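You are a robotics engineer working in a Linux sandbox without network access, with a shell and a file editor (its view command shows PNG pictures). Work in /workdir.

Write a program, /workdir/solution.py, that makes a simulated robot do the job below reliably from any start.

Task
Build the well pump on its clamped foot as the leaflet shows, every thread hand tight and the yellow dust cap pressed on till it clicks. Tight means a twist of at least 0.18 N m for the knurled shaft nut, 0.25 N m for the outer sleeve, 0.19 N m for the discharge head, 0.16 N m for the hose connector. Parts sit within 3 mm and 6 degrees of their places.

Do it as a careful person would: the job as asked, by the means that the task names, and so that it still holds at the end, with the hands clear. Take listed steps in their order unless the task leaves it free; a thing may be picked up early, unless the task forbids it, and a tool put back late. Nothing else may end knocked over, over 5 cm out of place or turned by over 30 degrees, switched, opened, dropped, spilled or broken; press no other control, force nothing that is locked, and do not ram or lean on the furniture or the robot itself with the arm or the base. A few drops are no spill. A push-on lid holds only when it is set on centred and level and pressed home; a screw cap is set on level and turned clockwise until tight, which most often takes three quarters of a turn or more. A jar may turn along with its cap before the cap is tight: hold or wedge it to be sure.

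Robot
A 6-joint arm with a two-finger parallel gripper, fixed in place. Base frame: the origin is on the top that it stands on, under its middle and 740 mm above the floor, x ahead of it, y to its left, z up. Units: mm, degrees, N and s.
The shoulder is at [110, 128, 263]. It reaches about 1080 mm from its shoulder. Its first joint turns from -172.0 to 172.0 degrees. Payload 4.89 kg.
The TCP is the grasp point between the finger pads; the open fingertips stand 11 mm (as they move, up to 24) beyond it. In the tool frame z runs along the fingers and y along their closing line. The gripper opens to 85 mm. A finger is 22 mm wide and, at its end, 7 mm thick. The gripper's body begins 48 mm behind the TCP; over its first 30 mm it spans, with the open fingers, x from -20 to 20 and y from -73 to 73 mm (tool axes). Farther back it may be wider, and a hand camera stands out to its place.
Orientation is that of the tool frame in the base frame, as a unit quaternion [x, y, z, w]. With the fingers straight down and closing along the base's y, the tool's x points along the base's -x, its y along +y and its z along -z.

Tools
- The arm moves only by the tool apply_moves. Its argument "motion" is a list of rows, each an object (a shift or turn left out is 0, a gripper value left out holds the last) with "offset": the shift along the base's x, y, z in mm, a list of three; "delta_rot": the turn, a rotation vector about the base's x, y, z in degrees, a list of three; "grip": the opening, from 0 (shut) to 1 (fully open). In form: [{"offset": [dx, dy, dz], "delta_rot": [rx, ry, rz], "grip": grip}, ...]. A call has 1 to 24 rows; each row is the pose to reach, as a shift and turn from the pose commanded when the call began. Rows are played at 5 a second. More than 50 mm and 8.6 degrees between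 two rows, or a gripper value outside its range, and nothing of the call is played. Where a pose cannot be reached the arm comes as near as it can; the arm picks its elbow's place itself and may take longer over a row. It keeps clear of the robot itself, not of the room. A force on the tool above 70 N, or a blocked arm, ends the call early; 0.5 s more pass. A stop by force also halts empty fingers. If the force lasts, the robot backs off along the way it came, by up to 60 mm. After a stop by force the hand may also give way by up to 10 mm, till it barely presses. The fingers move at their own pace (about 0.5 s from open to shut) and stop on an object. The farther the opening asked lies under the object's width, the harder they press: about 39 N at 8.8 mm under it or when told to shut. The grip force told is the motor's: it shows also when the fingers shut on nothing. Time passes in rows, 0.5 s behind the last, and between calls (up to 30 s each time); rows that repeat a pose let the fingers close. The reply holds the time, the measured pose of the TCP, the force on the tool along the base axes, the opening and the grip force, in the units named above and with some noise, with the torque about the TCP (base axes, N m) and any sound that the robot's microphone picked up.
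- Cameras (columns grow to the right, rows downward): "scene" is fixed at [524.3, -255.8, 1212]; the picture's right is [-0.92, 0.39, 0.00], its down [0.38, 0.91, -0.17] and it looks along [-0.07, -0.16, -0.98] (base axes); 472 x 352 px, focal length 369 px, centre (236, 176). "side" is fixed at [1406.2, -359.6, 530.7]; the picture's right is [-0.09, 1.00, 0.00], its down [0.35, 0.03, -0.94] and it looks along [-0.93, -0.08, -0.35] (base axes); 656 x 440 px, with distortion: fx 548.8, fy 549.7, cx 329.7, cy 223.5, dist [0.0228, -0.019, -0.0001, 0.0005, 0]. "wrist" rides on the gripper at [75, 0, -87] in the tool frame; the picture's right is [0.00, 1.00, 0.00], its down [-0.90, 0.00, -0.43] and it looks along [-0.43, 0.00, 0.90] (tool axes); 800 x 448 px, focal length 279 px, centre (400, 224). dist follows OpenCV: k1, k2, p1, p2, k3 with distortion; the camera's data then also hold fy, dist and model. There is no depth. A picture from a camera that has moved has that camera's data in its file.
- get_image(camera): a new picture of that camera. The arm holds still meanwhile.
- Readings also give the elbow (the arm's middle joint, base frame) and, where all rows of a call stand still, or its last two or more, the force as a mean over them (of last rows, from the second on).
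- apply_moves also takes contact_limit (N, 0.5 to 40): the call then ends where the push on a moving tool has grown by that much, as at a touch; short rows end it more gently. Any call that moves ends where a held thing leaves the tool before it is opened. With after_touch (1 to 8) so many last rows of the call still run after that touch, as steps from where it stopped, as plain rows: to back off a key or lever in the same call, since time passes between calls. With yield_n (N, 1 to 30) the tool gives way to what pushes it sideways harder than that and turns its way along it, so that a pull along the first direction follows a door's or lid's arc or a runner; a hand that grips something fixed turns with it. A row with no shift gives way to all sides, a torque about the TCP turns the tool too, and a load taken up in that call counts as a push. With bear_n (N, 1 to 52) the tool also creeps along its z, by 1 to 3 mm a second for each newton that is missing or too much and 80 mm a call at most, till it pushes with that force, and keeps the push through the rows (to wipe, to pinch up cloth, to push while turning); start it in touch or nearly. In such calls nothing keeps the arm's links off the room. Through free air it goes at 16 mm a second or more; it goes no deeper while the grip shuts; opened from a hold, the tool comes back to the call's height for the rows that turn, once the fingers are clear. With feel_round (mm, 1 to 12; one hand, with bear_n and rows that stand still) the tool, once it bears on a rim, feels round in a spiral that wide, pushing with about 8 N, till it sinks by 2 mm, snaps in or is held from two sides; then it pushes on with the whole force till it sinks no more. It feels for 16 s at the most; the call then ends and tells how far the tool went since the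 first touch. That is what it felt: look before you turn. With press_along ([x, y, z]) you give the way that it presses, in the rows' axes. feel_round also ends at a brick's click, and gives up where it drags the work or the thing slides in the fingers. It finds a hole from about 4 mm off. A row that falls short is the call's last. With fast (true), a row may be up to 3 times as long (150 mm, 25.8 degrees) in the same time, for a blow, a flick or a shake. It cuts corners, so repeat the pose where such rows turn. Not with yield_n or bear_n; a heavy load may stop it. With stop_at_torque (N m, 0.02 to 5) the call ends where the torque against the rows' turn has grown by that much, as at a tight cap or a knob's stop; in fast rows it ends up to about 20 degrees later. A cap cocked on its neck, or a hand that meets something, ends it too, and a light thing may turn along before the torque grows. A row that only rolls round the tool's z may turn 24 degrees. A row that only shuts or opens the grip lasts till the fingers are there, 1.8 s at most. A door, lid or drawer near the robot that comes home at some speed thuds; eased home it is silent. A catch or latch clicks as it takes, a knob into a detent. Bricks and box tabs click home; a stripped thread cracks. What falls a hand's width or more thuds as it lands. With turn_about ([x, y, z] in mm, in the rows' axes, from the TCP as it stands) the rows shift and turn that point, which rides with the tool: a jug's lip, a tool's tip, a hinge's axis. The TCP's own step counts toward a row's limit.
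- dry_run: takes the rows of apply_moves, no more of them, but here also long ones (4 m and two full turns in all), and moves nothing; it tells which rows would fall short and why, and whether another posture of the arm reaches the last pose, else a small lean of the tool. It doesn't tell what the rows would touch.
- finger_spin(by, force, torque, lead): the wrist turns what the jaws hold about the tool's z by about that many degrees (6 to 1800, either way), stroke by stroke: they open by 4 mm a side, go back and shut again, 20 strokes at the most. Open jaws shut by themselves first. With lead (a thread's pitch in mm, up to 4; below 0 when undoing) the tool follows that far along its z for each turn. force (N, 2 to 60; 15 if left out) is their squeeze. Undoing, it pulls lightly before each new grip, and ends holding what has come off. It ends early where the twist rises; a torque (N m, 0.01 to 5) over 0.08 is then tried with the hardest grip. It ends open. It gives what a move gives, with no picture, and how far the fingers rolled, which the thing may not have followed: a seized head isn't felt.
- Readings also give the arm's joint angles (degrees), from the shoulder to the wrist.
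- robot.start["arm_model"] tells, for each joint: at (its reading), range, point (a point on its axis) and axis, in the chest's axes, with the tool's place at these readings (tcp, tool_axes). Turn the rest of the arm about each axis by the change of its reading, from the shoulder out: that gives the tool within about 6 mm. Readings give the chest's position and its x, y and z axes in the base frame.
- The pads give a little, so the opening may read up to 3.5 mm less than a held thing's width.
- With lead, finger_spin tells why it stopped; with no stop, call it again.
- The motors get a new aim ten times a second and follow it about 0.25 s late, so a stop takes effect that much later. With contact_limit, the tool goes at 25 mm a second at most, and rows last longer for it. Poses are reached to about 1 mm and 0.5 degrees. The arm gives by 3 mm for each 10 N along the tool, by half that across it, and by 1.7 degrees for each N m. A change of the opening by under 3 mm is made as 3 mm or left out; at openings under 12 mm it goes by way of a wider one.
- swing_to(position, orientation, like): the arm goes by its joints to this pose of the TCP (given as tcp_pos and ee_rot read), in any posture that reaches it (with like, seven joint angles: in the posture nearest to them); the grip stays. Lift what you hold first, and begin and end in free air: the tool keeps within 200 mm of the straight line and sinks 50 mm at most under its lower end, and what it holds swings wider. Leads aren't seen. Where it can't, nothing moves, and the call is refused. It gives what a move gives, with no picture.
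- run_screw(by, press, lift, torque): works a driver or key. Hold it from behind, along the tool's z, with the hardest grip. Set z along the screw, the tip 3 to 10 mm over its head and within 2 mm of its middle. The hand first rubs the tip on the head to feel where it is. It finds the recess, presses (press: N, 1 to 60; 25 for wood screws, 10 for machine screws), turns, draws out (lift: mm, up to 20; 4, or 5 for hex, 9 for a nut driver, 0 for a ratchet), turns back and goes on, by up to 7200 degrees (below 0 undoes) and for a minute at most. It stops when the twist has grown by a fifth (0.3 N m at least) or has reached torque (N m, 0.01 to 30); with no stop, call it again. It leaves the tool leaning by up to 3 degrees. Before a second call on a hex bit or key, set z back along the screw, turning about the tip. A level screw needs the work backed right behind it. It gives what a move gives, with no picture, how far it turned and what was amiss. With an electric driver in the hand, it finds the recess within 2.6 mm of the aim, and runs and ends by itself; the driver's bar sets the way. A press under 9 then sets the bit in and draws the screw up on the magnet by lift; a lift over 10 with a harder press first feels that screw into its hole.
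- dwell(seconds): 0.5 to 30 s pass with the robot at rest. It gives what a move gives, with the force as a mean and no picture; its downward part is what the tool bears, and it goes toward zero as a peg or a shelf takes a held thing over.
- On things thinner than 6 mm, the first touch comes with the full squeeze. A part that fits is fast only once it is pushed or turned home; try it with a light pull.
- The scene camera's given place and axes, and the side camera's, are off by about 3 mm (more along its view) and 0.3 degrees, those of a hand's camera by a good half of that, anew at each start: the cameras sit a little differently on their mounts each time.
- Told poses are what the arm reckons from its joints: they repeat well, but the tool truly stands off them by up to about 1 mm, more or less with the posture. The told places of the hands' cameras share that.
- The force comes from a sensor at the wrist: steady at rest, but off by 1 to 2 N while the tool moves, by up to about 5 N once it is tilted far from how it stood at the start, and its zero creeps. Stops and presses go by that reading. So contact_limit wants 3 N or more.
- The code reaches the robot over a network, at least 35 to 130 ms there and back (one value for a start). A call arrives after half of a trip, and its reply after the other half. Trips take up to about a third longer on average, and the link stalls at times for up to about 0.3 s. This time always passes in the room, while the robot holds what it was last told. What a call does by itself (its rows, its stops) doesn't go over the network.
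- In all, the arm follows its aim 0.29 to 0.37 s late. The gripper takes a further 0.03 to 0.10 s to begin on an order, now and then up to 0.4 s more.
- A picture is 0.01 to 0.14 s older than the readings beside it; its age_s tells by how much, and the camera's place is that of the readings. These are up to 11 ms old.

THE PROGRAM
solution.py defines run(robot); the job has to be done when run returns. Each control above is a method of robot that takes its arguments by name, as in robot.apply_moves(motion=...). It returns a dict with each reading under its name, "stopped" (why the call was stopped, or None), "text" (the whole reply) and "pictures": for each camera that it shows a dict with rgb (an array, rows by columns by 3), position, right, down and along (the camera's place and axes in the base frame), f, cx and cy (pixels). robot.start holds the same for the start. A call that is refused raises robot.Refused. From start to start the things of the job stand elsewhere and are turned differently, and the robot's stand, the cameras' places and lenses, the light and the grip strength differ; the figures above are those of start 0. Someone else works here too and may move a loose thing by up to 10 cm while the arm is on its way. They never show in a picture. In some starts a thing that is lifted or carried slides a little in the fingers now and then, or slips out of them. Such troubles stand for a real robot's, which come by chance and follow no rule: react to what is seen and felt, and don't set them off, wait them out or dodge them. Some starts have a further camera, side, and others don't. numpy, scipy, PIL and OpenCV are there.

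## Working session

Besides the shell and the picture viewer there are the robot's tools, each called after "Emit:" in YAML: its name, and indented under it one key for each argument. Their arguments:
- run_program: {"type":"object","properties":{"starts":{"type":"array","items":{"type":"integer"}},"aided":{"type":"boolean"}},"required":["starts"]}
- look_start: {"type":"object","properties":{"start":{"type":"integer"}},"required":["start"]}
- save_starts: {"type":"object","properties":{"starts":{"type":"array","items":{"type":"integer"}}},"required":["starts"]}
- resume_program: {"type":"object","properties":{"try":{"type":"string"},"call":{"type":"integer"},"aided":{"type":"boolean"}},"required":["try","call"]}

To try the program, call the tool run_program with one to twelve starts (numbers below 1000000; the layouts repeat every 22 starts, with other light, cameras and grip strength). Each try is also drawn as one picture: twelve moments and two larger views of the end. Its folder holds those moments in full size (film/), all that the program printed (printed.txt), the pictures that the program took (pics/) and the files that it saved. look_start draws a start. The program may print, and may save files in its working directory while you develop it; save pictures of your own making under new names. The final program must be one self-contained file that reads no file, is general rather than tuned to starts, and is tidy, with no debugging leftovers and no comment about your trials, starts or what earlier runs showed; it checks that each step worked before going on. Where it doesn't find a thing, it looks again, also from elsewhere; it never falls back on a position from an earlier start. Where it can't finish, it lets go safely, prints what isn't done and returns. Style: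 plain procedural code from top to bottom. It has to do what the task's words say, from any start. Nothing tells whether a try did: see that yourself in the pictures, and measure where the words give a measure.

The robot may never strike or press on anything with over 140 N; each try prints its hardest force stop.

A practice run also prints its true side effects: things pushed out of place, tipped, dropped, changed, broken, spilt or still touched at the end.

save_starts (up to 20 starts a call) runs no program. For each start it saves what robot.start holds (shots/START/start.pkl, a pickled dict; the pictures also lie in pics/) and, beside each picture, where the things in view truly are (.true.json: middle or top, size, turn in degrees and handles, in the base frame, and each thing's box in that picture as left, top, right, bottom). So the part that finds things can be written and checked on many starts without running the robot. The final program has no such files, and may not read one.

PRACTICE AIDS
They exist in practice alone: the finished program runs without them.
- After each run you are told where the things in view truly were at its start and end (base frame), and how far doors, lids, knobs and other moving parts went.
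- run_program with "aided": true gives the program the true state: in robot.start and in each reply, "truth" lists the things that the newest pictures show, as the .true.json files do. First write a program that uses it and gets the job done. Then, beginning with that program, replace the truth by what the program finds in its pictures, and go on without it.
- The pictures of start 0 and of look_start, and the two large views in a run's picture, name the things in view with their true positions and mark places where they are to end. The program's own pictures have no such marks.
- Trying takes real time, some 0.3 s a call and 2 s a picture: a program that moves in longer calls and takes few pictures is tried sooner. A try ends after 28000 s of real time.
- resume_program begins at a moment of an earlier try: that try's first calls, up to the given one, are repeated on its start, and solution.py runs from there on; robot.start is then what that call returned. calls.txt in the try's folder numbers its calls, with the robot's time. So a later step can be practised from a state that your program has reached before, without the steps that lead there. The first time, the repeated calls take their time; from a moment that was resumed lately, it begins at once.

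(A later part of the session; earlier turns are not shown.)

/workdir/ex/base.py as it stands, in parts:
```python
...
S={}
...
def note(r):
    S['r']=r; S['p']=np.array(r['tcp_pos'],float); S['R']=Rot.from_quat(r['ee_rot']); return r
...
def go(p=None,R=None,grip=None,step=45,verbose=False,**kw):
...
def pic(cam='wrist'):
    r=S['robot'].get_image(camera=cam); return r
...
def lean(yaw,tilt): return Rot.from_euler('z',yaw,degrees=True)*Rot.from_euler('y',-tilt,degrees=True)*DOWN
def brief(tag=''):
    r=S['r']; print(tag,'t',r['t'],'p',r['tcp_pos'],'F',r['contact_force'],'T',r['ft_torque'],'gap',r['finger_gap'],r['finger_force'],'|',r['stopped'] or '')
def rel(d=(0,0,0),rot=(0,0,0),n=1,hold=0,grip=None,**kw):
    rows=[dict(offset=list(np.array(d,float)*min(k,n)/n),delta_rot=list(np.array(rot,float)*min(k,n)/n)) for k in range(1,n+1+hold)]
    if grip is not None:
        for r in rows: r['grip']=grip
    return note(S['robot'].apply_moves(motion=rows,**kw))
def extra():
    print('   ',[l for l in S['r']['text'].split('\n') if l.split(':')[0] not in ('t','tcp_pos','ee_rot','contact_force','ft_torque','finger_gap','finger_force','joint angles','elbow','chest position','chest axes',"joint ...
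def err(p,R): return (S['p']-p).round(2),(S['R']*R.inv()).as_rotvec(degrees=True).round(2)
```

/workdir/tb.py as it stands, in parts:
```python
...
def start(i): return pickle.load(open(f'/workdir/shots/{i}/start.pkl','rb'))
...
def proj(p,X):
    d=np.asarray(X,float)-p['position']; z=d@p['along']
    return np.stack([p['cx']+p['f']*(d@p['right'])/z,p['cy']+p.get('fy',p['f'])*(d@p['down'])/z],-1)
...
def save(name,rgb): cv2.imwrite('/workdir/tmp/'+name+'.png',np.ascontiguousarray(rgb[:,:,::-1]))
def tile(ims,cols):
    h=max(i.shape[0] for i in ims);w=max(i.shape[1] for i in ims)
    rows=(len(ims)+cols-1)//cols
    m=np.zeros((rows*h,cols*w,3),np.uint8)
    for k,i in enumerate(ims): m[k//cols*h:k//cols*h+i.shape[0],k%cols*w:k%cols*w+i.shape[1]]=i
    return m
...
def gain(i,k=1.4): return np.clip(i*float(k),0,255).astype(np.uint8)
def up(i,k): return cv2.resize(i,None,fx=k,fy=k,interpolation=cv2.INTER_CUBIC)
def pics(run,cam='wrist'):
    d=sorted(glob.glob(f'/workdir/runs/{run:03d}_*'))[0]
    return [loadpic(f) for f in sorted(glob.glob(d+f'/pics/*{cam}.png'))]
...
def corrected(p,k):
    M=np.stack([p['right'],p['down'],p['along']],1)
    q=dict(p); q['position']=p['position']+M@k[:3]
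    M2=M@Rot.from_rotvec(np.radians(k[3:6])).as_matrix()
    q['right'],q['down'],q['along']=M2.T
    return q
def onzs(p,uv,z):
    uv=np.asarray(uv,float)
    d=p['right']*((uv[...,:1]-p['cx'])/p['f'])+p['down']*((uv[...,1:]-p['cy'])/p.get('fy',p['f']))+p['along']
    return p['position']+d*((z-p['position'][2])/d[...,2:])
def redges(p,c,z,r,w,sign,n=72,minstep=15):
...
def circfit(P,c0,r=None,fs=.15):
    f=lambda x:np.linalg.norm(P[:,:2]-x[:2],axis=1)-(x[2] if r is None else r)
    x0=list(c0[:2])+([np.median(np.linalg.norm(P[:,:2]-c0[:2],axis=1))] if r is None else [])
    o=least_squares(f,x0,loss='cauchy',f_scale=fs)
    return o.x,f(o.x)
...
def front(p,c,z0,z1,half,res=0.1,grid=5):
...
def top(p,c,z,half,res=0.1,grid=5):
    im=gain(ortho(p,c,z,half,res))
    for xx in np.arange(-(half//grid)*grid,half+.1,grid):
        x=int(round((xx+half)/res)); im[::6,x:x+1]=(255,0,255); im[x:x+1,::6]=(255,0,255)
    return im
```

Emit:
run_program:
  starts: [3]

```text
start 3: the program ran to its end; ended at 95 s after 66 calls; force stops 0; side effects: none; picture: runs/007_start3/film.png
truly, at the start (base frame, mm): strainer ring middle [556.0, -651.0, 11.0], turned 57.0 degrees; stage impeller middle [479.0, -524.0, 5.0], turned 86.0 degrees; diffuser bowl middle [534.0, -447.0, 10.0], turned -149.0 degrees; stage impeller middle [658.0, -642.0, 5.0], turned 24.0 degrees; diffuser bowl middle [279.0, -564.0, 10.0], turned 179.0 degrees; stage impeller middle [393.0, -484.0, 5.0], turned 24.0 degrees; diffuser bowl middle [632.0, -518.0, 10.0], turned -176.0 degrees; stage impeller middle [495.0, -774.0, 5.0], turned -70.0 degrees; diffuser bowl middle [656.0, -800.0, 10.0], turned -162.0 degrees; bearing spider middle [440.0, -361.0, 6.0], turned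 -71.0 degrees; shaft bush middle [585.0, -569.0, 9.0], turned -117.0 degrees; valve poppet middle [127.0, -344.0, 17.0], turned -20.0 degrees; knurled shaft nut middle [352.0, -394.0, 5.0], turned 55.0 degrees; outer sleeve middle [304.0, -254.0, 30.0], turned 158.0 degrees; discharge head middle [187.0, -392.0, 18.0], turned -48.0 degrees; hose connector middle [216.0, -314.0, 16.0], turned -44.0 degrees
truly, at the end (base frame, mm): strainer ring middle [556.0, -651.0, 11.0], turned 57.0 degrees; stage impeller middle [479.0, -524.0, 5.0], turned 86.0 degrees; diffuser bowl middle [534.0, -447.0, 10.0], turned -149.0 degrees; stage impeller middle [658.0, -642.0, 5.0], turned 24.0 degrees; diffuser bowl middle [279.0, -564.0, 10.0], turned 179.0 degrees; stage impeller middle [393.0, -484.0, 5.0], turned 24.0 degrees; diffuser bowl middle [632.0, -518.0, 10.0], turned -176.0 degrees; stage impeller middle [495.0, -774.0, 5.0], turned -70.0 degrees; diffuser bowl middle [656.0, -800.0, 10.0], turned -162.0 degrees; bearing spider middle [440.0, -361.0, 6.0], turned -71.0 degrees; shaft bush middle [585.0, -569.0, 9.0], turned -117.0 degrees; valve poppet middle [127.0, -344.0, 17.0], turned -20.0 degrees; knurled shaft nut middle [352.0, -394.0, 5.0], turned 55.0 degrees; outer sleeve middle [304.0, -254.0, 30.0], turned 158.0 degrees; discharge head middle [187.0, -392.0, 18.0], turned -48.0 degrees; hose connector middle [216.0, -314.0, 16.0], turned -44.0 degrees
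hanged by as much as was asked; the commanded pose now lies on the row's line, as far along as the tool got
    ["stopped in row 8: the force on the tool changed by as much as was asked; the commanded pose now lies on the row's line, as far along as the tool got"]
after t 33.4 p [400.5, -599.9, 20.7] F [0.3, 0.3, 1.0] T [-0.09, 0.05, 0.01] gap 51.2 0.2 | 
above t 36.3 p [400.0, -599.8, 44.8] F [0.1, 0.1, -0.1] T [-0.01, 0.02, -0.03] gap 39.9 0.1 | 
touch t 38.4 p [399.8, -600.1, 22.6] F [0.1, 0.4, 1.5] T [-0.02, 0.05, 0.0] gap 40.3 0.1 | stopped in row 8: the force on the tool changed by as much as was asked; the commanded pose now lies on the row's line, as far along as the tool got
    ["stopped in row 8: the force on the tool changed by as much as was asked; the commanded pose now lies on the row's line, as far along as the tool got"]
after t 39.9 p [399.8, -600.1, 22.6] F [0.0, 0.4, 1.1] T [-0.02, 0.04, -0.01] gap 40.3 0.0 | 
above t 42.8 p [399.9, -600.1, 44.7] F [0.5, 0.5, -0.1] T [-0.07, 0.07, -0.01] gap 25.2 0.1 | 
touch t 44.9 p [400.1, -600.1, 23.7] F [-0.3, 0.9, 1.3] T [-0.08, -0.02, 0.0] gap 25.2 0.0 | stopped in row 7: the force on the tool changed by as much as was asked; the commanded pose now lies on the row's line, as far along as the tool got
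    ["stopped in row 7: the force on the tool changed by as much as was asked; the commanded pose now lies on the row's line, as far along as the tool got"]
after t 46.4 p [400.1, -600.1, 23.7] F [-0.2, 1.0, 1.0] T [-0.1, -0.02, -0.01] gap 25.2 0.0 | 
above t 49.3 p [400.0, -600.0, 45.1] F [-0.4, 0.3, -0.4] T [-0.04, -0.07, -0.03] gap 0.0 31.5 | 
touch t 51.4 p [400.1, -600.2, 23.7] F [-0.3, 0.9, 1.6] T [-0.11, -0.02, -0.01] gap 0.0 31.4 | stopped in row 7: the force on the tool changed by as much as was asked; the commanded pose now lies on the row's line, as far along as the tool got
    ["stopped in row 7: the force on the tool changed by as much as was asked; the commanded pose now lies on the row's line, as far along as the tool got"]
after t 52.9 p [400.1, -600.1, 23.8] F [-0.6, 1.3, 0.7] T [-0.16, -0.06, -0.01] gap 0.0 31.1 | 
tilt -20 t 73.4 p [293.4, -434.9, 44.3] F [-0.4, 0.4, -0.4] T [0.0, -0.01, -0.06] gap 64.5 0.0 | 
[ 290.83 -430.46   30.2 ]
tilt -28 t 83.5 p [293.2, -436.1, 43.0] F [-0.3, 0.6, -0.7] T [-0.01, -0.01, -0.05] gap 64.5 0.0 | 
[ 289.68 -430.     29.76]
tilt -35 t 93.4 p [294.5, -437.8, 42.9] F [-0.5, 0.8, 0.6] T [-0.06, 0.0, -0.07] gap 64.5 0.2 | 
[ 290.2  -430.35   30.61]
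```

```bash
cd /workdir; grep -v '^    \[' runs/007_start3/printed.txt | cut -c1-110 | head -26; python3 - <<'E'
from tb import *
s=pics(7,'side')[1:];w=pics(7)[1:]
def crop(p,X,h=70,k=4):
    u,v=proj(p,X).astype(int); return up(gain(p['rgb'][max(0,v-h):v+h,u-h:u+h]),k)
a=tile([crop(s[0],[700,-400,330],110,2.2),crop(s[1],[700,-400,330],110,2.2),crop(s[3],[290,-430,130],70,3.45),crop(s[4],[290,-430,130],70,3.45)],4)
b=tile([gain(p['rgb'][150:448,200:600]) for p in (w[1],w[2],w[3],w[5])],4)
save('a',tile([a,b],1))
E
```

```text
(array([0.3, 0.2, 0.1]), array([-0.03,  0.41, -0.26]))
(array([-0.7, -0.5,  0.3]), array([ 0.03, -0.41,  0.41]))
(array([0. , 0.3, 0.2]), array([-0.31, -0.08, -0.1 ]))
(array([ 0.1, -0.1, -0.5]), array([ 0.02,  0.26, -0.1 ]))
0.2 [0. 0. 0.]
0.2 [0. 0. 0.]
0.2 [ 1.3 -0.1 -0.2]
0.2 [0.  0.  0.1]
-0.2 [0. 0. 0.]
-0.2 [0. 0. 0.]
-0.2 [-1.   0.   0.1]
-0.2 [0. 0. 0.]
0.5 [0. 0. 0.]
0.5 [1.3 0.2 0. ]
-0.5 [ 0.  -0.1  0.1]
-0.5 [-1.5  0.  -0.2]
dwell t 16.9 p [400.2, -600.1, 249.4] F [-0.5, -0.2, -0.1] T [0.02, -0.08, -0.03] gap 85.3 0.1 | 
dwell t 18.5 p [400.2, -600.1, 249.4] F [-0.3, 0.0, -0.3] T [0.0, -0.05, -0.04] gap 85.3 0.1 | 
dwell t 20.0 p [400.2, -600.1, 249.4] F [-0.5, -0.1, -0.1] T [0.02, -0.07, -0.04] gap 85.3 0.1 | 
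above t 23.2 p [400.5, -600.3, 45.0] F [0.3, 0.6, 0.7] T [-0.07, 0.06, -0.02] gap 85.3 0.1 | 
touch t 25.9 p [400.0, -600.1, 11.0] F [0.4, 1.1, 1.7] T [-0.11, 0.02, -0.02] gap 85.3 0.2 | stopped in row 10
after t 27.3 p [399.9, -600.1, 11.0] F [0.2, 0.9, 1.2] T [-0.08, -0.03, -0.01] gap 85.3 0.0 | 
above t 29.7 p [400.4, -600.0, 44.8] F [0.5, 0.2, 0.1] T [-0.01, 0.06, -0.03] gap 51.2 0.1 | 
touch t 31.9 p [400.5, -600.0, 20.7] F [0.2, 0.5, 1.3] T [-0.07, 0.04, 0.0] gap 51.2 0.3 | stopped in row 8: t
after t 33.4 p [400.5, -599.9, 20.7] F [0.3, 0.3, 1.0] T [-0.09, 0.05, 0.01] gap 51.2 0.2 | 
above t 36.3 p [400.0, -599.8, 44.8] F [0.1, 0.1, -0.1] T [-0.01, 0.02, -0.03] gap 39.9 0.1 | 
```

View /workdir/tmp/a.png

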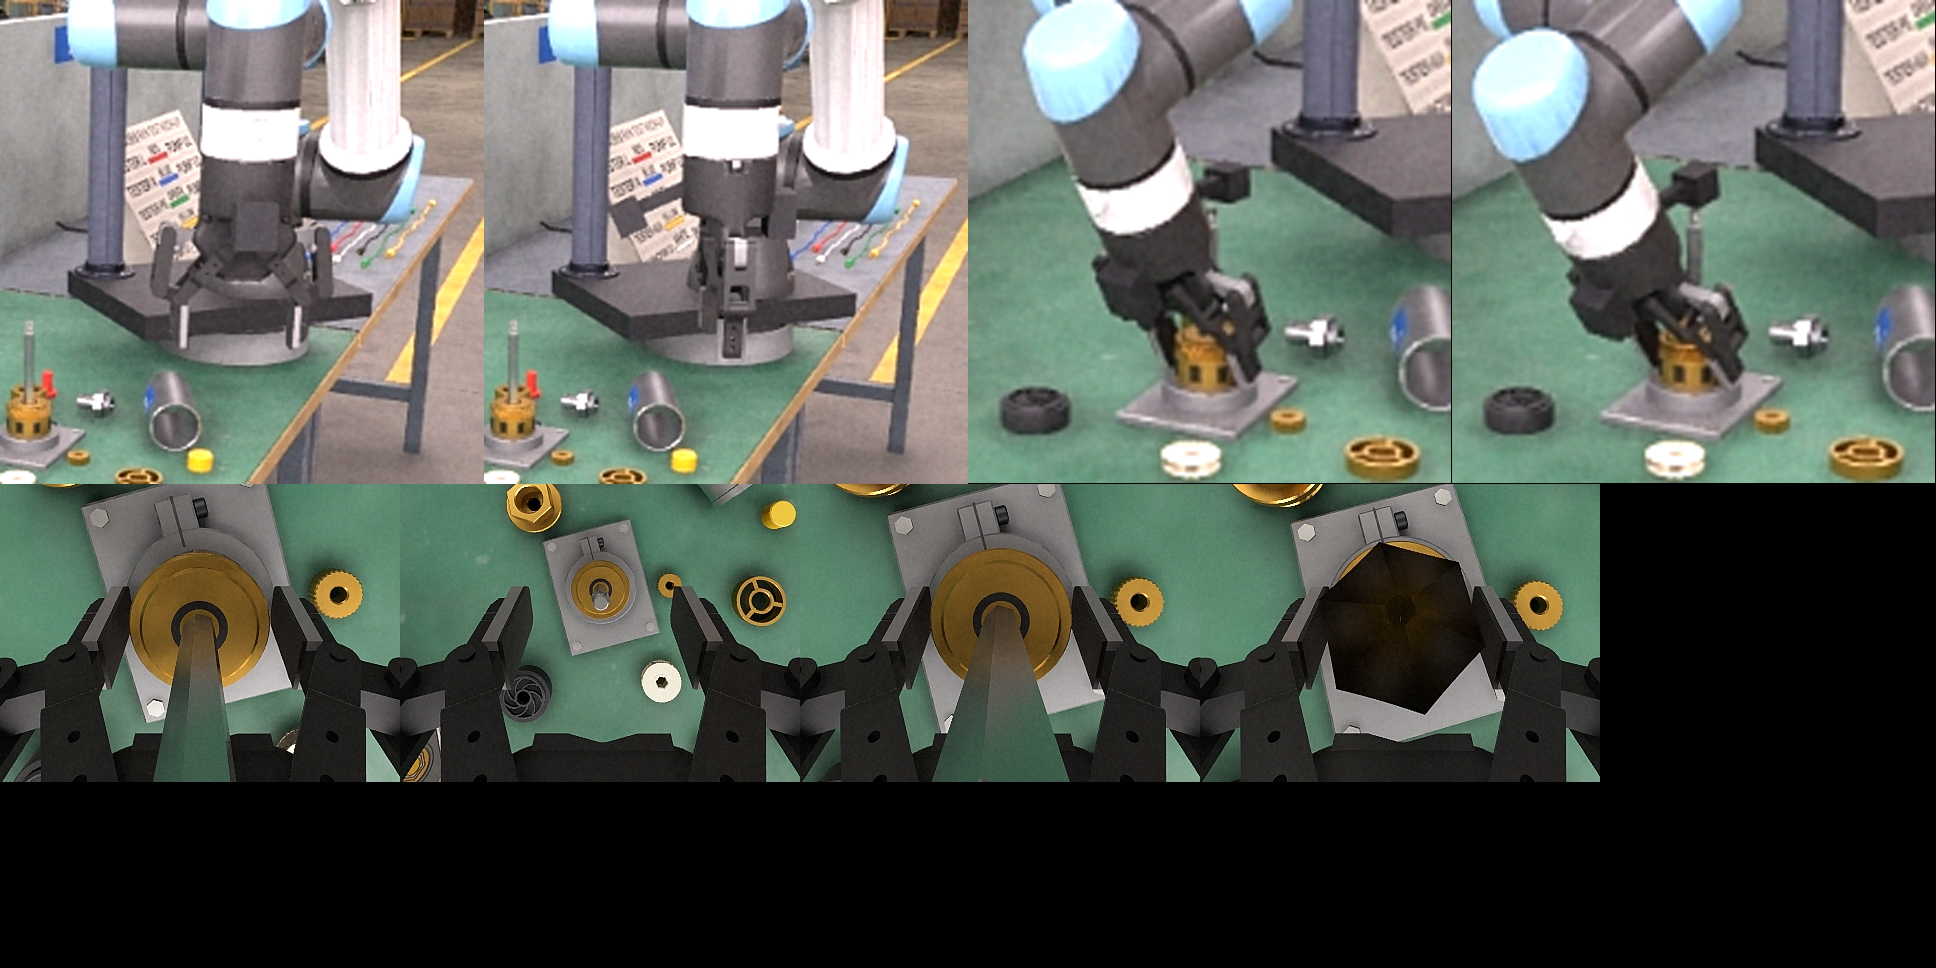

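```bash
cd /workdir; python3 - <<'E'
from tb import *
k=np.load('tmp/k3.npy')
w=[corrected(p,k) for p in pics(5)[1:]]
L=[(0,[556,-651],22),(1,[479,-524],10.5),(2,[534,-447],20),(5,[415,-411],12),(4,[585,-569],18),(5,[352,-394],10),(6,[187,-392],35),(7,[127,-344],33),(8,[216,-314],30)]
ims=[top(w[i],c,z,32,.125,10) for i,c,z in L]
c=onzs(w[12],[625,162],18);print(c)
ims.append(top(w[10],onzs(w[10],[607,83],18),18,32,.125,10))
save('a',tile(ims[:8],4))
save('b',tile([ims[8],ims[9],top(w[9],[304,-254],30,80,.3125,10),front(w[13],[127,-344],-10,54,32,.125)],4))
E
```

```text
[ 406.17823992 -273.81188062   18.        ]
```

View /workdir/tmp/a.png

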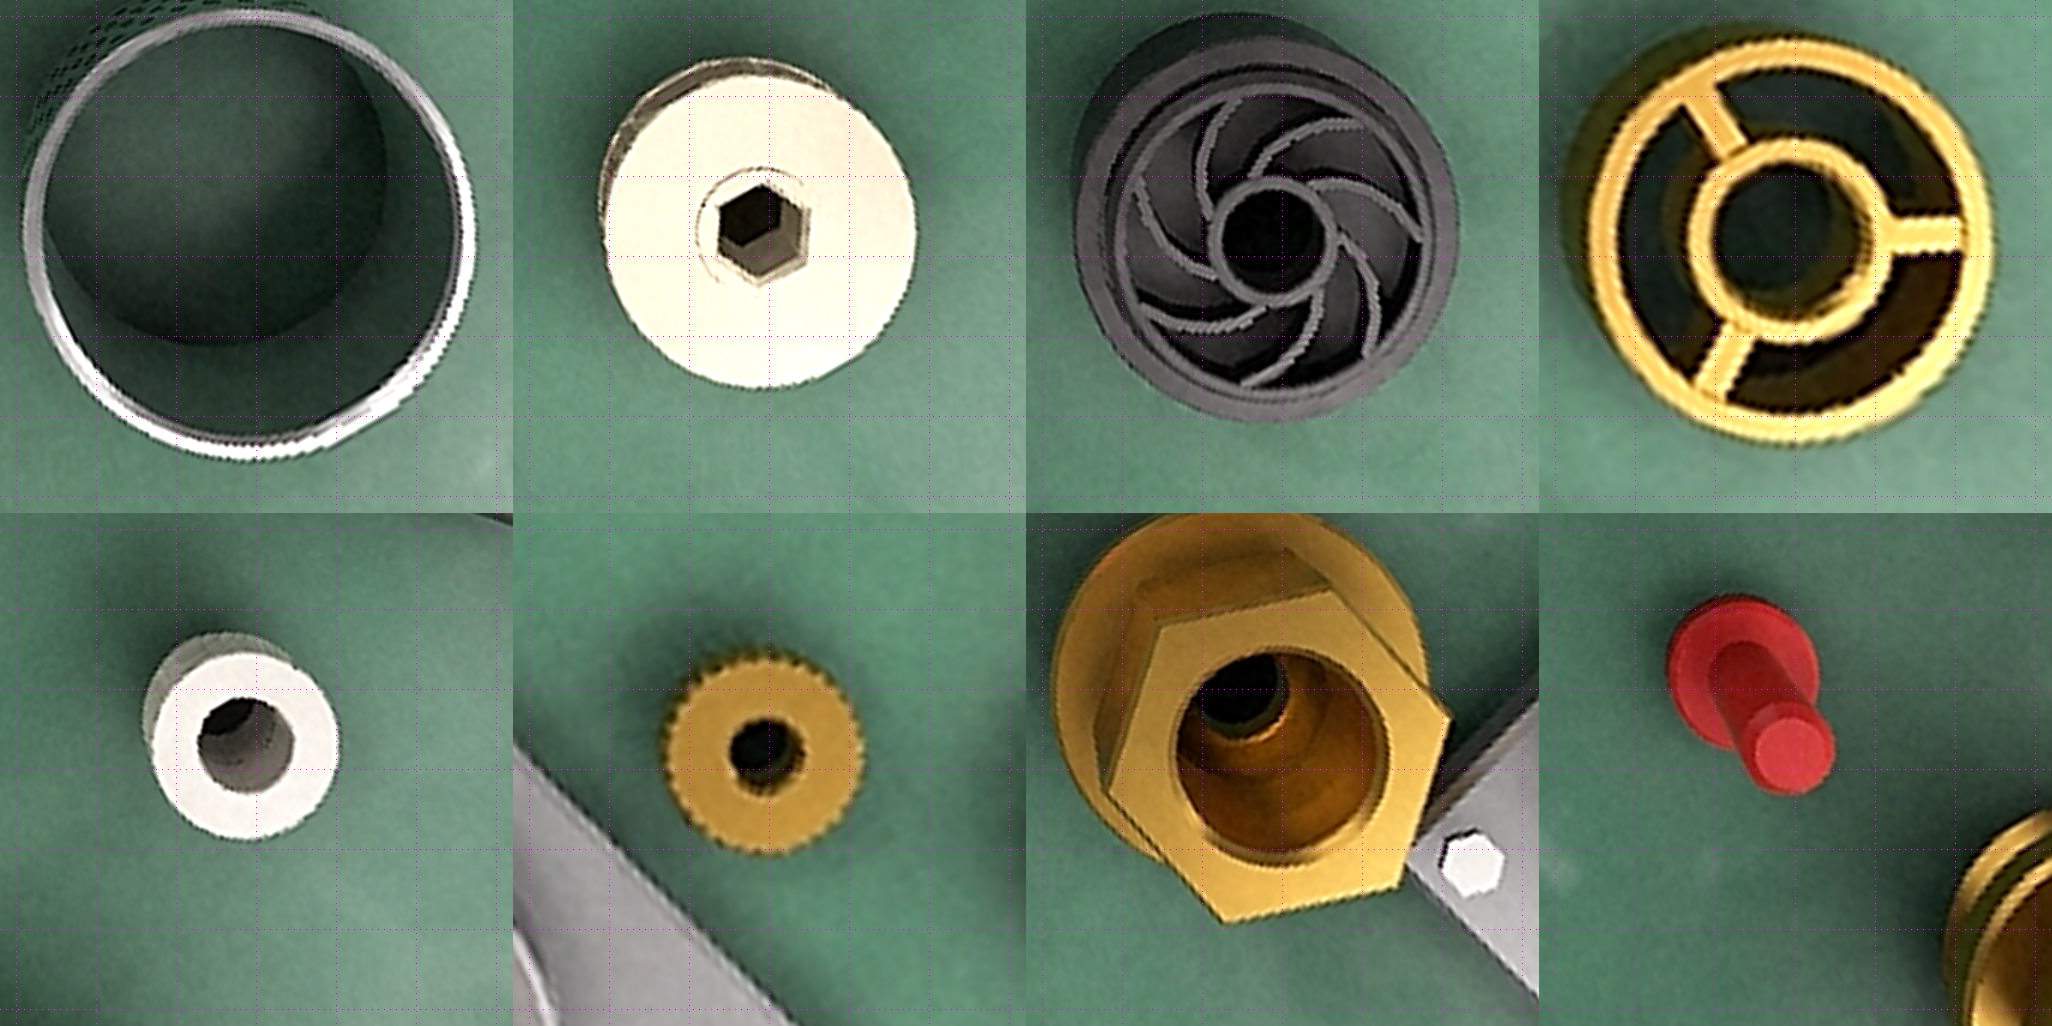

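View /workdir/tmp/b.png

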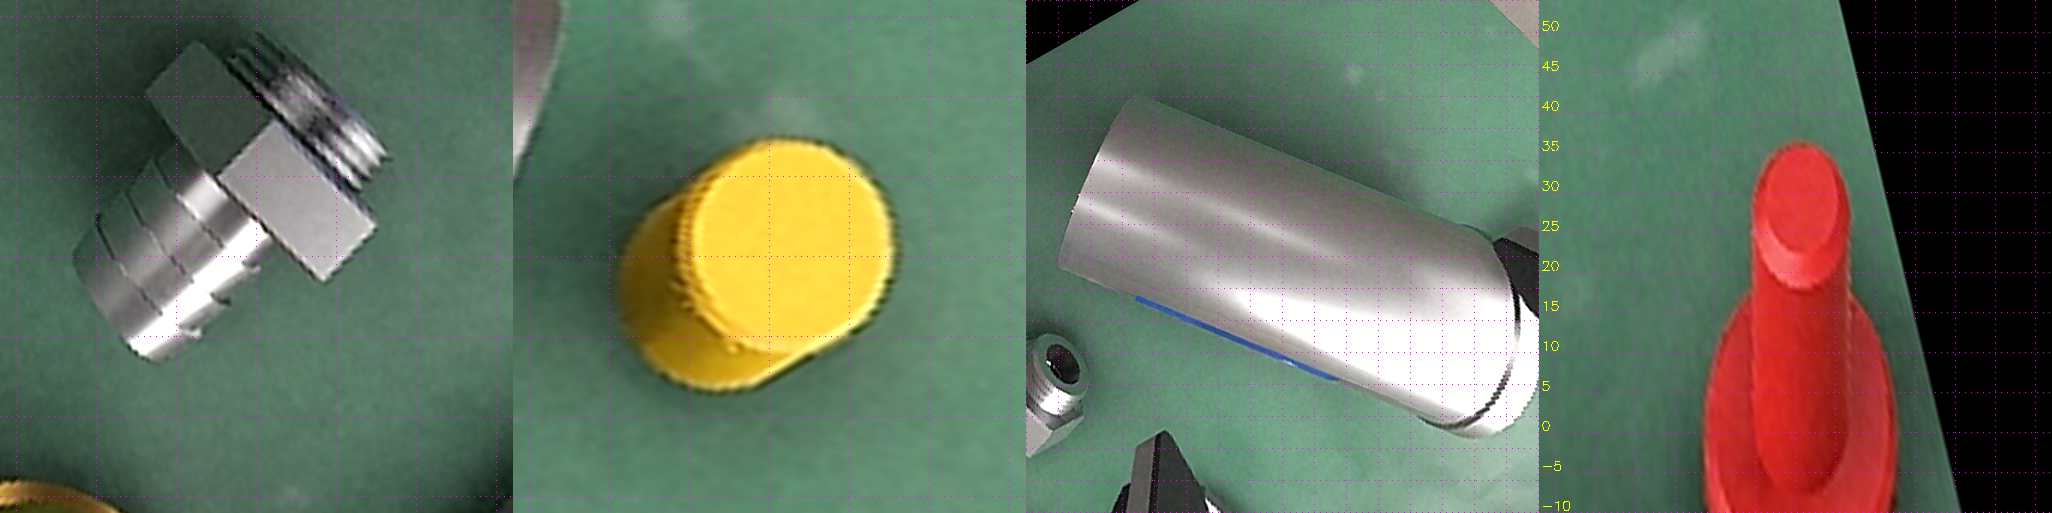

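```bash
cd /workdir; python3 - <<'E'
from tb import *
np.set_printoptions(precision=2,suppress=True)
k=np.load('tmp/k3.npy')
w=pics(6)[1:]+[pics(7)[i] for i in (1,2,3,4,5)]
E=[]
for p in w:
    q=corrected(p,k);c=k[6:8]
    for ww in (3,1.5,1):
        uv=redges(q,c,k[8],10,ww,1); x,res=circfit(onzs(q,uv,k[8]),c); c=x[:2]
    ok=abs(res)<.3; E.append(uv[ok])
def f(x):
    o=[np.linalg.norm(onzs(corrected(p,x[:6]),e,x[8])[:,:2]-x[6:8],axis=1)-x[9] for p,e in zip(w,E)]
    return np.concatenate(o+[x[:3]/2*.3,x[3:6]/.2*.3])
o=least_squares(f,k);print(o.x,o.fun.std())
print(np.array([circfit(onzs(corrected(p,o.x),e,o.x[8]),o.x[6:8])[0] for p,e in zip(w,E)]).T)
np.save('tmp/k3.npy',o.x);k=o.x
w=[corrected(p,k) for p in pics(5)[1:]]
for nm,i,c,z,rs in [('ring',0,[556,-651],22,[(29,-1),(26.5,1)]),('imp',1,[479,-524],10,[(20,-1)]),('bowl',2,[534,-447],20,[(6.3,1),(8,-1),(19,1),(20.5,-1)]),('spider',5,[415,-411],12,[(25.5,-1),(22,1),(12.5,-1),(9.5,1)]),('bush',4,[585,-569],18,[(12,-1),(6,1)]),('nut',5,[352,-394],10,[(13,-1),(4.5,1)]),('head',6,[187,-392],35,[(14,1)]),('pop',7,[127,-344],33,[(4.7,-1)])]:
    for r,s in rs:
        cc=np.array(c,float)
        for ww in (1.5,1,.8):
            uv=redges(w[i],cc,z,r,ww,s,minstep=5); x,res=circfit(onzs(w[i],uv,z),cc); cc=x[:2];r=x[2]
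        print(nm,x-[*c,0],(abs(res)<.2).sum())
E
```

```text
[  -0.41    1.97   -0.67   -0.04   -0.04    0.02  290.03 -430.49   54.94
    9.97] 0.15759339606219014
[[ 290.08  289.79  290.18  289.94  290.11  289.89  290.2   290.09  290.17
   290.08  289.95  289.82  290.02  290.16  289.91  290.01  290.13  290.1
   289.96]
 [-430.47 -430.44 -430.21 -430.51 -430.46 -430.4  -430.61 -430.58 -430.29
  -430.49 -430.65 -430.57 -430.66 -430.36 -430.48 -430.52 -430.67 -430.6
  -430.47]
 [   9.98   10.01    9.96    9.97    9.95    9.99    9.97    9.95   10.01
    10.02    9.97   10.05    9.94    9.93    9.92   10.07    9.98   10.05
     9.97]]
ring [-0.6   2.44 28.3 ] 60
ring [-0.72  0.84 27.66] 33
imp [-0.72  2.43 19.6 ] 69
bowl [-0.82  1.39  6.52] 71
bowl [-0.96  1.37  8.23] 56
bowl [-1.03  0.35 19.46] 35
bowl [-0.92  1.49 19.82] 67
spider [-0.3   1.85 25.13] 63
spider [-0.32  1.88 21.83] 60
spider [-0.19  1.83 12.89] 51
spider [-0.07  1.76 10.2 ] 62
bush [-1.08  2.5  11.65] 69
bush [-1.04  2.57  6.03] 71
nut [-0.5   1.56 11.98] 52
nut [-0.19  1.46  4.74] 50
head [ 0.33  1.04 13.56] 47
pop [0.06 1.3  4.75] 41
```

```bash
cd /workdir; python3 - <<'E'
src=open('tb.py').read()
import re
def fn(name):
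    m=re.search(r'^def %s\(.*?(?=^\S|\Z)'%name,src+'\n',re.S|re.M)
    # include continuation lines
    lines=src.split('\n'); i=[k for k,l in enumerate(lines) if l.startswith('def %s('%name)][0]; j=i+1
    while j<len(lines) and lines[j].startswith(' '): j+=1
    return '\n'.join(lines[i:j])+'\n'
open('ex/vis.py','w').write('import cv2\nfrom scipy.optimize import least_squares\nfrom scipy import ndimage as ndi\n'+''.join(fn(n) for n in ('proj','corrected','onzs','redges','circfit')))
E
cat > ex/stack.py <<'E'
K=np.array([-0.41,1.97,-0.67,-0.04,-0.04,0.02]); C=np.array([290.03,-430.49]); HEX=136.
def tip(g): return 11+np.sqrt(57.5**2-(37-(85-g)/2)**2)-44.1
def shot():
    rel(hold=1); return corrected(pic()['pictures']['wrist'],K)
def fine(p,R,tol=.35,tries=6):
    for i in range(tries):
        e,a=err(p,R)
        if np.linalg.norm(e[:2])<tol and abs(e[2])<1.5 and np.linalg.norm(a)<.6: break
        go(p,R)
    print('fine',i,*err(p,R))
M={'strainer ring':(58,22,28.7,-1),'stage impeller':(40,10,20,-1),'diffuser bowl':(51,20,6.6,1),'bearing spider':(51,12,25.5,-1),'shaft bush':(24,18,6.1,1),'knurled shaft nut':(26,10,4.7,1),'discharge head':(40,35,14,1)}
def locate(p,n,c,z0=0):
    w,h,r,s=M[n]; c=np.array(c[:2],float)
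    for ww in (2.5,1.2,.8):
        uv=redges(p,c,h+z0,r,ww,s,minstep=5); x,res=circfit(onzs(p,uv,h+z0),c); c=x[:2]
    print('loc',n,x,(abs(res)<.2).sum()); return c
def pick(n,c,yaw,tilt,low=1.5,xg=-4,squeeze=12):
    w=M[n][0]; R=lean(yaw,tilt)
    def tcp(c,z): return np.array([c[0],c[1],z+(xg+11)*abs(np.sin(np.radians(tilt)))])-R.apply([xg,0,tip(w)])
    go([S['p'][0],S['p'][1],max(210,S['p'][2])]); p=tcp(c,45); go([p[0],p[1],210],R,grip=min(1,(w+14)/85)); go(p)
    c2=locate(shot(),n,c); print('   vs truth',c2-c[:2])
    p=tcp(c2,low); go(p+[0,0,15],R); go(p,R); fine(p,R,.6)
    rel(hold=1,grip=max(0,(w-squeeze)/85)); rel(hold=1); brief('gripped')
    inhand=S['R'].inv().apply(np.array([c2[0],c2[1],0])-S['p']); R0=S['R']
    c3=locate(shot(),n,c2); inhand=S['R'].inv().apply(np.array([c3[0],c3[1],0])-S['p']); print('inhand',inhand)
    go([S['p'][0],S['p'][1],210]); brief('lifted')
    return inhand,R0
def bottom(inhand): return S['p']+S['R'].apply(inhand)
def place(n,inhand,R,seat,start=156):
    p=np.array([C[0],C[1],start])-R.apply(inhand)
    go(p+[0,0,25],R); go(p,R)
    b=bottom(inhand); c=locate(shot(),n,b,b[2]); print('   slip',c-b[:2])
    fine(p,R)
    for k in range(4):
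        d=seat-2-bottom(inhand)[2]
        rel([0,0,d],n=int(min(24,max(1,-d/5))),contact_limit=5); brief('down'); print('   bottom',bottom(inhand)-[*C,0])
        if bottom(inhand)[2]<seat+2.5: break
        shot()
        rel(hold=1,bear_n=8,feel_round=2,press_along=[0,0,-1]); brief('feel'); extra(); print('   bottom',bottom(inhand)-[*C,0])
        if bottom(inhand)[2]<seat+2.5: break
    shot()
    rel(hold=1,grip=min(1,(M[n][0]+12)/85)); brief('open')
    go([S['p'][0],S['p'][1],200]); shot()
def stack(robot,T):
    imps=[t for t in T if t['name']=='stage impeller']; bowls=[t for t in T if t['name']=='diffuser bowl' and t['centre'][1]>-790]
    one=lambda n:[t for t in T if t['name']==n][0]
    t=one('strainer ring'); ih,R0=pick(t['name'],t['centre'],-60,-25,low=6); place(t['name'],ih,R0,19)
    for k in range(2):
        t=imps[k]; yaw=-60
        ih,R0=pick(t['name'],t['centre'],yaw,-25)
        d=(HEX-t['yaw'])%60; d=d-60*(d>30); print('turn',d,t['yaw'])
        place(t['name'],ih,Rot.from_euler('z',d,degrees=True)*R0,55+17*k)
        t=bowls[k]; ih,R0=pick(t['name'],t['centre'],-60,-25,low=3); place(t['name'],ih,R0,52+17*k)
E
cat ex/base.py ex/vis.py ex/stack.py > solution.py; cat >> solution.py <<'E'
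def run(robot):
    S['robot']=robot; note(robot.start)
    go([400,-550,300])
    stack(robot,robot.start['truth'])
E
```

```text
(no output)
```

Emit:
run_program:
  starts: [3]
  aided: true

```text
start 3: the program ran to its end; ended at 290 s after 203 calls; force stops 0; side effects: none; picture: runs/008_start3/film.png
truly, at the start (base frame, mm): strainer ring middle [556.0, -651.0, 11.0], turned 57.0 degrees; stage impeller middle [479.0, -524.0, 5.0], turned 86.0 degrees; diffuser bowl middle [534.0, -447.0, 10.0], turned -149.0 degrees; stage impeller middle [658.0, -642.0, 5.0], turned 24.0 degrees; diffuser bowl middle [279.0, -564.0, 10.0], turned 179.0 degrees; stage impeller middle [393.0, -484.0, 5.0], turned 24.0 degrees; diffuser bowl middle [632.0, -518.0, 10.0], turned -176.0 degrees; stage impeller middle [495.0, -774.0, 5.0], turned -70.0 degrees; diffuser bowl middle [656.0, -800.0, 10.0], turned -162.0 degrees; bearing spider middle [440.0, -361.0, 6.0], turned -71.0 degrees; shaft bush middle [585.0, -569.0, 9.0], turned -117.0 degrees; valve poppet middle [127.0, -344.0, 17.0], turned -20.0 degrees; knurled shaft nut middle [352.0, -394.0, 5.0], turned 55.0 degrees; outer sleeve middle [304.0, -254.0, 30.0], turned 158.0 degrees; discharge head middle [187.0, -392.0, 18.0], turned -48.0 degrees; hose connector middle [216.0, -314.0, 16.0], turned -44.0 degrees
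truly, at the end (base frame, mm): strainer ring middle [291.0, -431.0, 33.0], turned 57.0 degrees; stage impeller middle [290.0, -432.0, 105.0], turned 73.0 degrees; diffuser bowl middle [290.0, -431.0, 106.0], turned -153.0 degrees; stage impeller middle [658.0, -642.0, 5.0], turned 24.0 degrees; diffuser bowl middle [289.0, -431.0, 123.0], turned 177.0 degrees; stage impeller middle [393.0, -484.0, 5.0], turned 24.0 degrees; diffuser bowl middle [632.0, -518.0, 10.0], turned -176.0 degrees; stage impeller middle [495.0, -774.0, 5.0], turned -70.0 degrees; diffuser bowl middle [656.0, -800.0, 10.0], turned -162.0 degrees; bearing spider middle [440.0, -361.0, 6.0], turned -71.0 degrees; shaft bush middle [585.0, -569.0, 9.0], turned -117.0 degrees; valve poppet middle [127.0, -344.0, 17.0], turned -20.0 degrees; knurled shaft nut middle [352.0, -394.0, 5.0], turned 55.0 degrees; outer sleeve middle [304.0, -254.0, 30.0], turned 158.0 degrees; discharge head middle [187.0, -392.0, 18.0], turned -48.0 degrees; hose connector middle [216.0, -314.0, 16.0], turned -44.0 degrees
ol went since the first touch: [0.0, 2.0, -0.3]', 'stopped in row 2: it sank and bears again, or is held from two sides; the commanded pose is now the measured one']
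   bottom [ -0.35   1.23 115.06]
down t 264.1 p [291.7, -433.6, 141.0] F [-0.7, 0.5, -0.3] T [-0.12, -0.04, -0.05] gap 50.8 41.8 | stopped in row 2: the force on the tool changed by as much as was asked; the commanded pose now lies on the row's line, as far along as the tool got
   bottom [ -0.45   1.43 114.46]
feel t 270.1 p [291.3, -435.3, 140.6] F [0.1, 0.9, 0.1] T [-0.05, -0.09, -0.09] gap 50.8 41.9 | stopped in row 2: it sank and bears again, or is held from two sides; the commanded pose is now the measured one
    ['mean force: [-0.33, 0.69, 7.16]', 'the tool went since the first touch: [-0.7, -1.4, -0.2]', 'stopped in row 2: it sank and bears again, or is held from two sides; the commanded pose is now the measured one']
   bottom [ -0.78  -0.25 114.06]
down t 271.1 p [291.3, -435.3, 140.2] F [-0.6, 0.6, -0.6] T [-0.04, -0.07, -0.09] gap 50.8 42.0 | stopped in row 2: the force on the tool changed by as much as was asked; the commanded pose now lies on the row's line, as far along as the tool got
   bottom [ -0.85  -0.27 113.66]
feel t 277.8 p [292.9, -434.7, 139.7] F [-1.6, 0.3, -0.5] T [-0.08, -0.08, -0.08] gap 50.8 42.1 | stopped in row 2: it sank and bears again, or is held from two sides; the commanded pose is now the measured one
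    ['mean force: [0.68, 2.4, 7.01]', 'the tool went since the first touch: [1.5, 0.6, -0.6]', 'stopped in row 2: it sank and bears again, or is held from two sides; the commanded pose is now the measured one']
   bottom [  0.75   0.44 113.18]
down t 278.8 p [292.9, -434.7, 139.6] F [-1.2, 0.5, 0.0] T [-0.02, -0.07, -0.08] gap 50.8 41.6 | stopped in row 2: the force on the tool changed by as much as was asked; the commanded pose now lies on the row's line, as far along as the tool got
   bottom [  0.75   0.44 113.08]
feel t 285.4 p [291.0, -434.5, 139.2] F [0.9, 0.8, 0.4] T [-0.01, 0.06, -0.02] gap 50.8 41.9 | stopped in row 2: it sank and bears again, or is held from two sides; the commanded pose is now the measured one
    ['mean force: [-0.13, 0.82, 7.08]', 'the tool went since the first touch: [-1.9, 0.3, -0.4]', 'stopped in row 2: it sank and bears again, or is held from two sides; the commanded pose is now the measured one']
   bottom [ -1.     0.67 112.68]
open t 287.8 p [291.0, -434.5, 139.1] F [0.2, 0.5, -0.5] T [0.01, 0.05, -0.04] gap 62.8 0.1 |
```

```bash
cd /workdir; cat > pr <<'E'
#!/bin/bash
# print a run's log, shortened
cat runs/$(printf %03d $1)_*/printed.txt | sed -e 's/stopped in row [0-9]*: //; s/; the commanded pose.*//; s/the force on the tool changed by as much as was asked/TOUCH/; s/it sank and bears again, or is held from two sides/SANK/' | cut -c1-${2:-170}
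E
chmod +x pr; ./pr 8 | head -75; python3 - <<'E'
from tb import *
w=pics(8)[1:]
print(len(w))
save('a',tile([gain(p['rgb'][130:400,280:520]) for p in w[:16]],8))
E
```

```text
loc strainer ring [ 555.51 -649.32   28.45] 65
   vs truth [-0.49  1.68]
fine 5 [-2.09  2.98  0.29] [-0.48 -0.41 -0.35]
gripped t 16.9 p [555.8, -650.3, 28.7] F [-0.5, 0.1, 0.0] T [0.02, -0.09, -0.1] gap 57.5 41.5 | 
loc strainer ring [ 555.5  -648.81   28.33] 67
inhand [-10.53   0.42  26.74]
lifted t 19.1 p [554.4, -648.5, 89.0] F [-0.7, 0.7, -1.0] T [-0.03, -0.05, -0.07] gap 57.5 41.8 | 
loc strainer ring [ 290.36 -431.77   28.28] 52
   slip [ 0.02 -0.13]
fine 1 [-0.23 -0.02  0.1 ] [ 0.15  0.04 -0.01]
down t 31.1 p [290.3, -431.3, 50.9] F [-0.5, 0.5, 0.7] T [-0.04, -0.07, -0.07] gap 57.5 41.2 | TOUCH
   bottom [-0.07  0.84 22.21]
feel t 37.2 p [289.1, -431.1, 50.5] F [0.2, 0.5, -0.5] T [-0.01, -0.01, -0.05] gap 57.5 42.3 | SANK
    ['mean force: [-1.17, 1.79, 6.59]', 'the tool went since the first touch: [-1.1, 0.5, -0.1]', 'SANK
   bottom [-1.13  0.82 21.8 ]
down t 38.3 p [289.1, -431.1, 50.5] F [-0.1, 0.6, 0.4] T [-0.03, 0.0, -0.06] gap 57.5 41.8 | TOUCH
   bottom [-1.18  0.86 21.8 ]
feel t 43.6 p [290.2, -431.2, 50.4] F [-0.9, -0.1, 0.2] T [0.04, -0.02, -0.08] gap 57.5 41.8 | SANK
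    ['mean force: [1.02, 1.31, 7.13]', 'the tool went since the first touch: [1.3, -0.4, -0.1]', 'SANK
   bottom [-0.2   0.89 21.71]
down t 44.7 p [290.3, -431.1, 50.4] F [-0.7, 0.1, 0.2] T [0.03, -0.03, -0.08] gap 57.5 41.9 | TOUCH
   bottom [-0.02  1.01 21.71]
feel t 51.0 p [289.2, -431.1, 50.5] F [0.6, 0.9, 0.0] T [-0.06, -0.02, -0.04] gap 57.5 41.7 | SANK
    ['mean force: [-1.43, 1.67, 6.77]', 'the tool went since the first touch: [-1.4, 0.2, 0.0]', 'SANK
   bottom [-1.15  0.96 21.8 ]
down t 52.0 p [289.2, -431.2, 50.4] F [-0.1, 0.7, -0.4] T [-0.06, -0.04, -0.06] gap 57.5 41.6 | TOUCH
   bottom [-1.15  0.86 21.7 ]
feel t 57.5 p [290.3, -430.7, 50.5] F [-0.9, 0.2, -0.6] T [0.0, 0.03, -0.05] gap 57.5 42.0 | SANK
    ['mean force: [0.11, 1.16, 6.46]', 'the tool went since the first touch: [1.3, 0.5, -0.1]', 'SANK
   bottom [-0.1   1.39 21.81]
open t 60.0 p [290.3, -430.7, 50.4] F [-0.7, 0.9, -1.0] T [-0.03, -0.05, -0.05] gap 70.8 0.0 | 
loc stage impeller [ 478.57 -522.39   19.82] 71
   vs truth [-0.43  1.61]
fine 0 [0.08 0.1  0.32] [-0.1   0.14 -0.08]
gripped t 72.2 p [481.7, -527.5, 27.1] F [0.0, 0.7, -0.5] T [0.0, 0.02, -0.04] gap 39.9 41.6 | 
loc stage impeller [ 478.82 -521.82   19.7 ] 59
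inhand [-5.59  0.59 27.29]
lifted t 75.1 p [481.5, -526.9, 210.2] F [-0.9, 0.2, -1.1] T [0.04, -0.06, -0.11] gap 39.9 41.8 | 
turn -10.0 86.0
loc stage impeller [ 290.39 -431.02   19.69] 51
   slip [-0.36 -0.32]
fine 5 [-0.07 -0.62  0.2 ] [-0.24 -0.14  0.03]
down t 86.0 p [291.8, -436.4, 164.6] F [1.0, 0.2, -0.1] T [0.02, 0.06, -0.03] gap 39.9 41.8 | TOUCH
   bottom [  0.04   0.14 137.46]
feel t 91.9 p [292.3, -436.1, 157.9] F [-0.7, 1.0, -0.1] T [-0.1, -0.02, -0.05] gap 39.9 41.8 | SANK
    ['mean force: [-0.18, 1.95, 6.25]', 'the tool went since the first touch: [0.6, 0.5, -6.7]', 'SANK
   bottom [  0.19   0.41 130.78]
down t 92.9 p [292.3, -436.2, 157.6] F [-0.4, 0.3, -0.3] T [-0.06, 0.0, -0.04] gap 39.9 41.3 | TOUCH
   bottom [  0.22   0.36 130.49]
feel t 108.1 p [291.5, -436.3, 155.6] F [0.9, 0.5, -1.5] T [-0.01, -0.03, -0.05] gap 39.9 41.8 | SANK
    ['mean force: [-0.32, 1.67, 7.25]', 'the tool went since the first touch: [-0.9, -0.1, -2.2]', 'SANK
   bottom [ -0.16   0.44 128.5 ]
down t 109.5 p [291.8, -436.3, 144.4] F [0.0, 0.3, -0.9] T [-0.01, -0.03, -0.06] gap 39.9 42.0 | TOUCH
   bottom [  0.09   0.47 117.31]
feel t 125.7 p [291.7, -435.7, 138.6] F [-0.7, 0.0, 0.2] T [0.02, -0.1, -0.07] gap 39.9 42.2 | SANK
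    ['mean force: [-0.01, 1.21, 7.18]', 'the tool went since the first touch: [0.0, 0.6, -5.9]', 'SANK
   bottom [  0.14   0.7  111.42]
down t 126.7 p [291.7, -435.9, 138.2] F [-0.6, -0.6, -0.6] T [0.02, -0.09, -0.08] gap 39.9 40.9 | TOUCH
   bottom [  0.18   0.46 111.01]
feel t 141.3 p [291.6, -435.6, 131.5] F [-0.4, 0.8, -0.7] T [-0.17, 0.02, -0.07] gap 39.9 42.0 | SANK
    ['mean force: [-0.05, 0.74, 6.85]', 'the tool went since the first touch: [0.0, 0.1, -6.9]', 'SANK
   bottom [ -0.01   0.62 104.28]
open t 143.7 p [291.6, -435.6, 131.5] F [-0.5, 1.2, -0.4] T [-0.11, -0.03, -0.05] gap 51.7 0.1 | 
loc diffuser bowl [ 533.73 -446.16    6.48] 70
   vs truth [-0.27  0.84]
fine 0 [-0.12 -0.57  0.49] [ 0.12  0.02 -0.02]
gripped t 157.3 p [536.3, -451.3, 27.2] F [-0.2, 0.8, 0.2] T [-0.09, -0.02, -0.05] gap 50.8 42.0 | 
loc diffuser bowl [ 533.5  -446.04    6.49] 70
inhand [-6.08  0.2  27.17]
lifted t 160.1 p [535.9, -450.8, 209.8] F [0.3, 0.5, -1.3] T [0.01, 0.1, -0.02] gap 50.8 41.6 | 
loc diffuser bowl [ 290.44 -430.59    6.69] 34
   slip [ 0.16 -0.03]
fine 0 [ 0.27 -0.05  0.1 ] [0.06 0.1  0.01]
down t 167.2 p [293.0, -435.7, 127.9] F [-0.2, 0.7, -0.4] T [0.0, 0.0, -0.04] gap 50.8 41.7 | TOUCH
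   bottom [  0.15   0.12 100.72]
41
```

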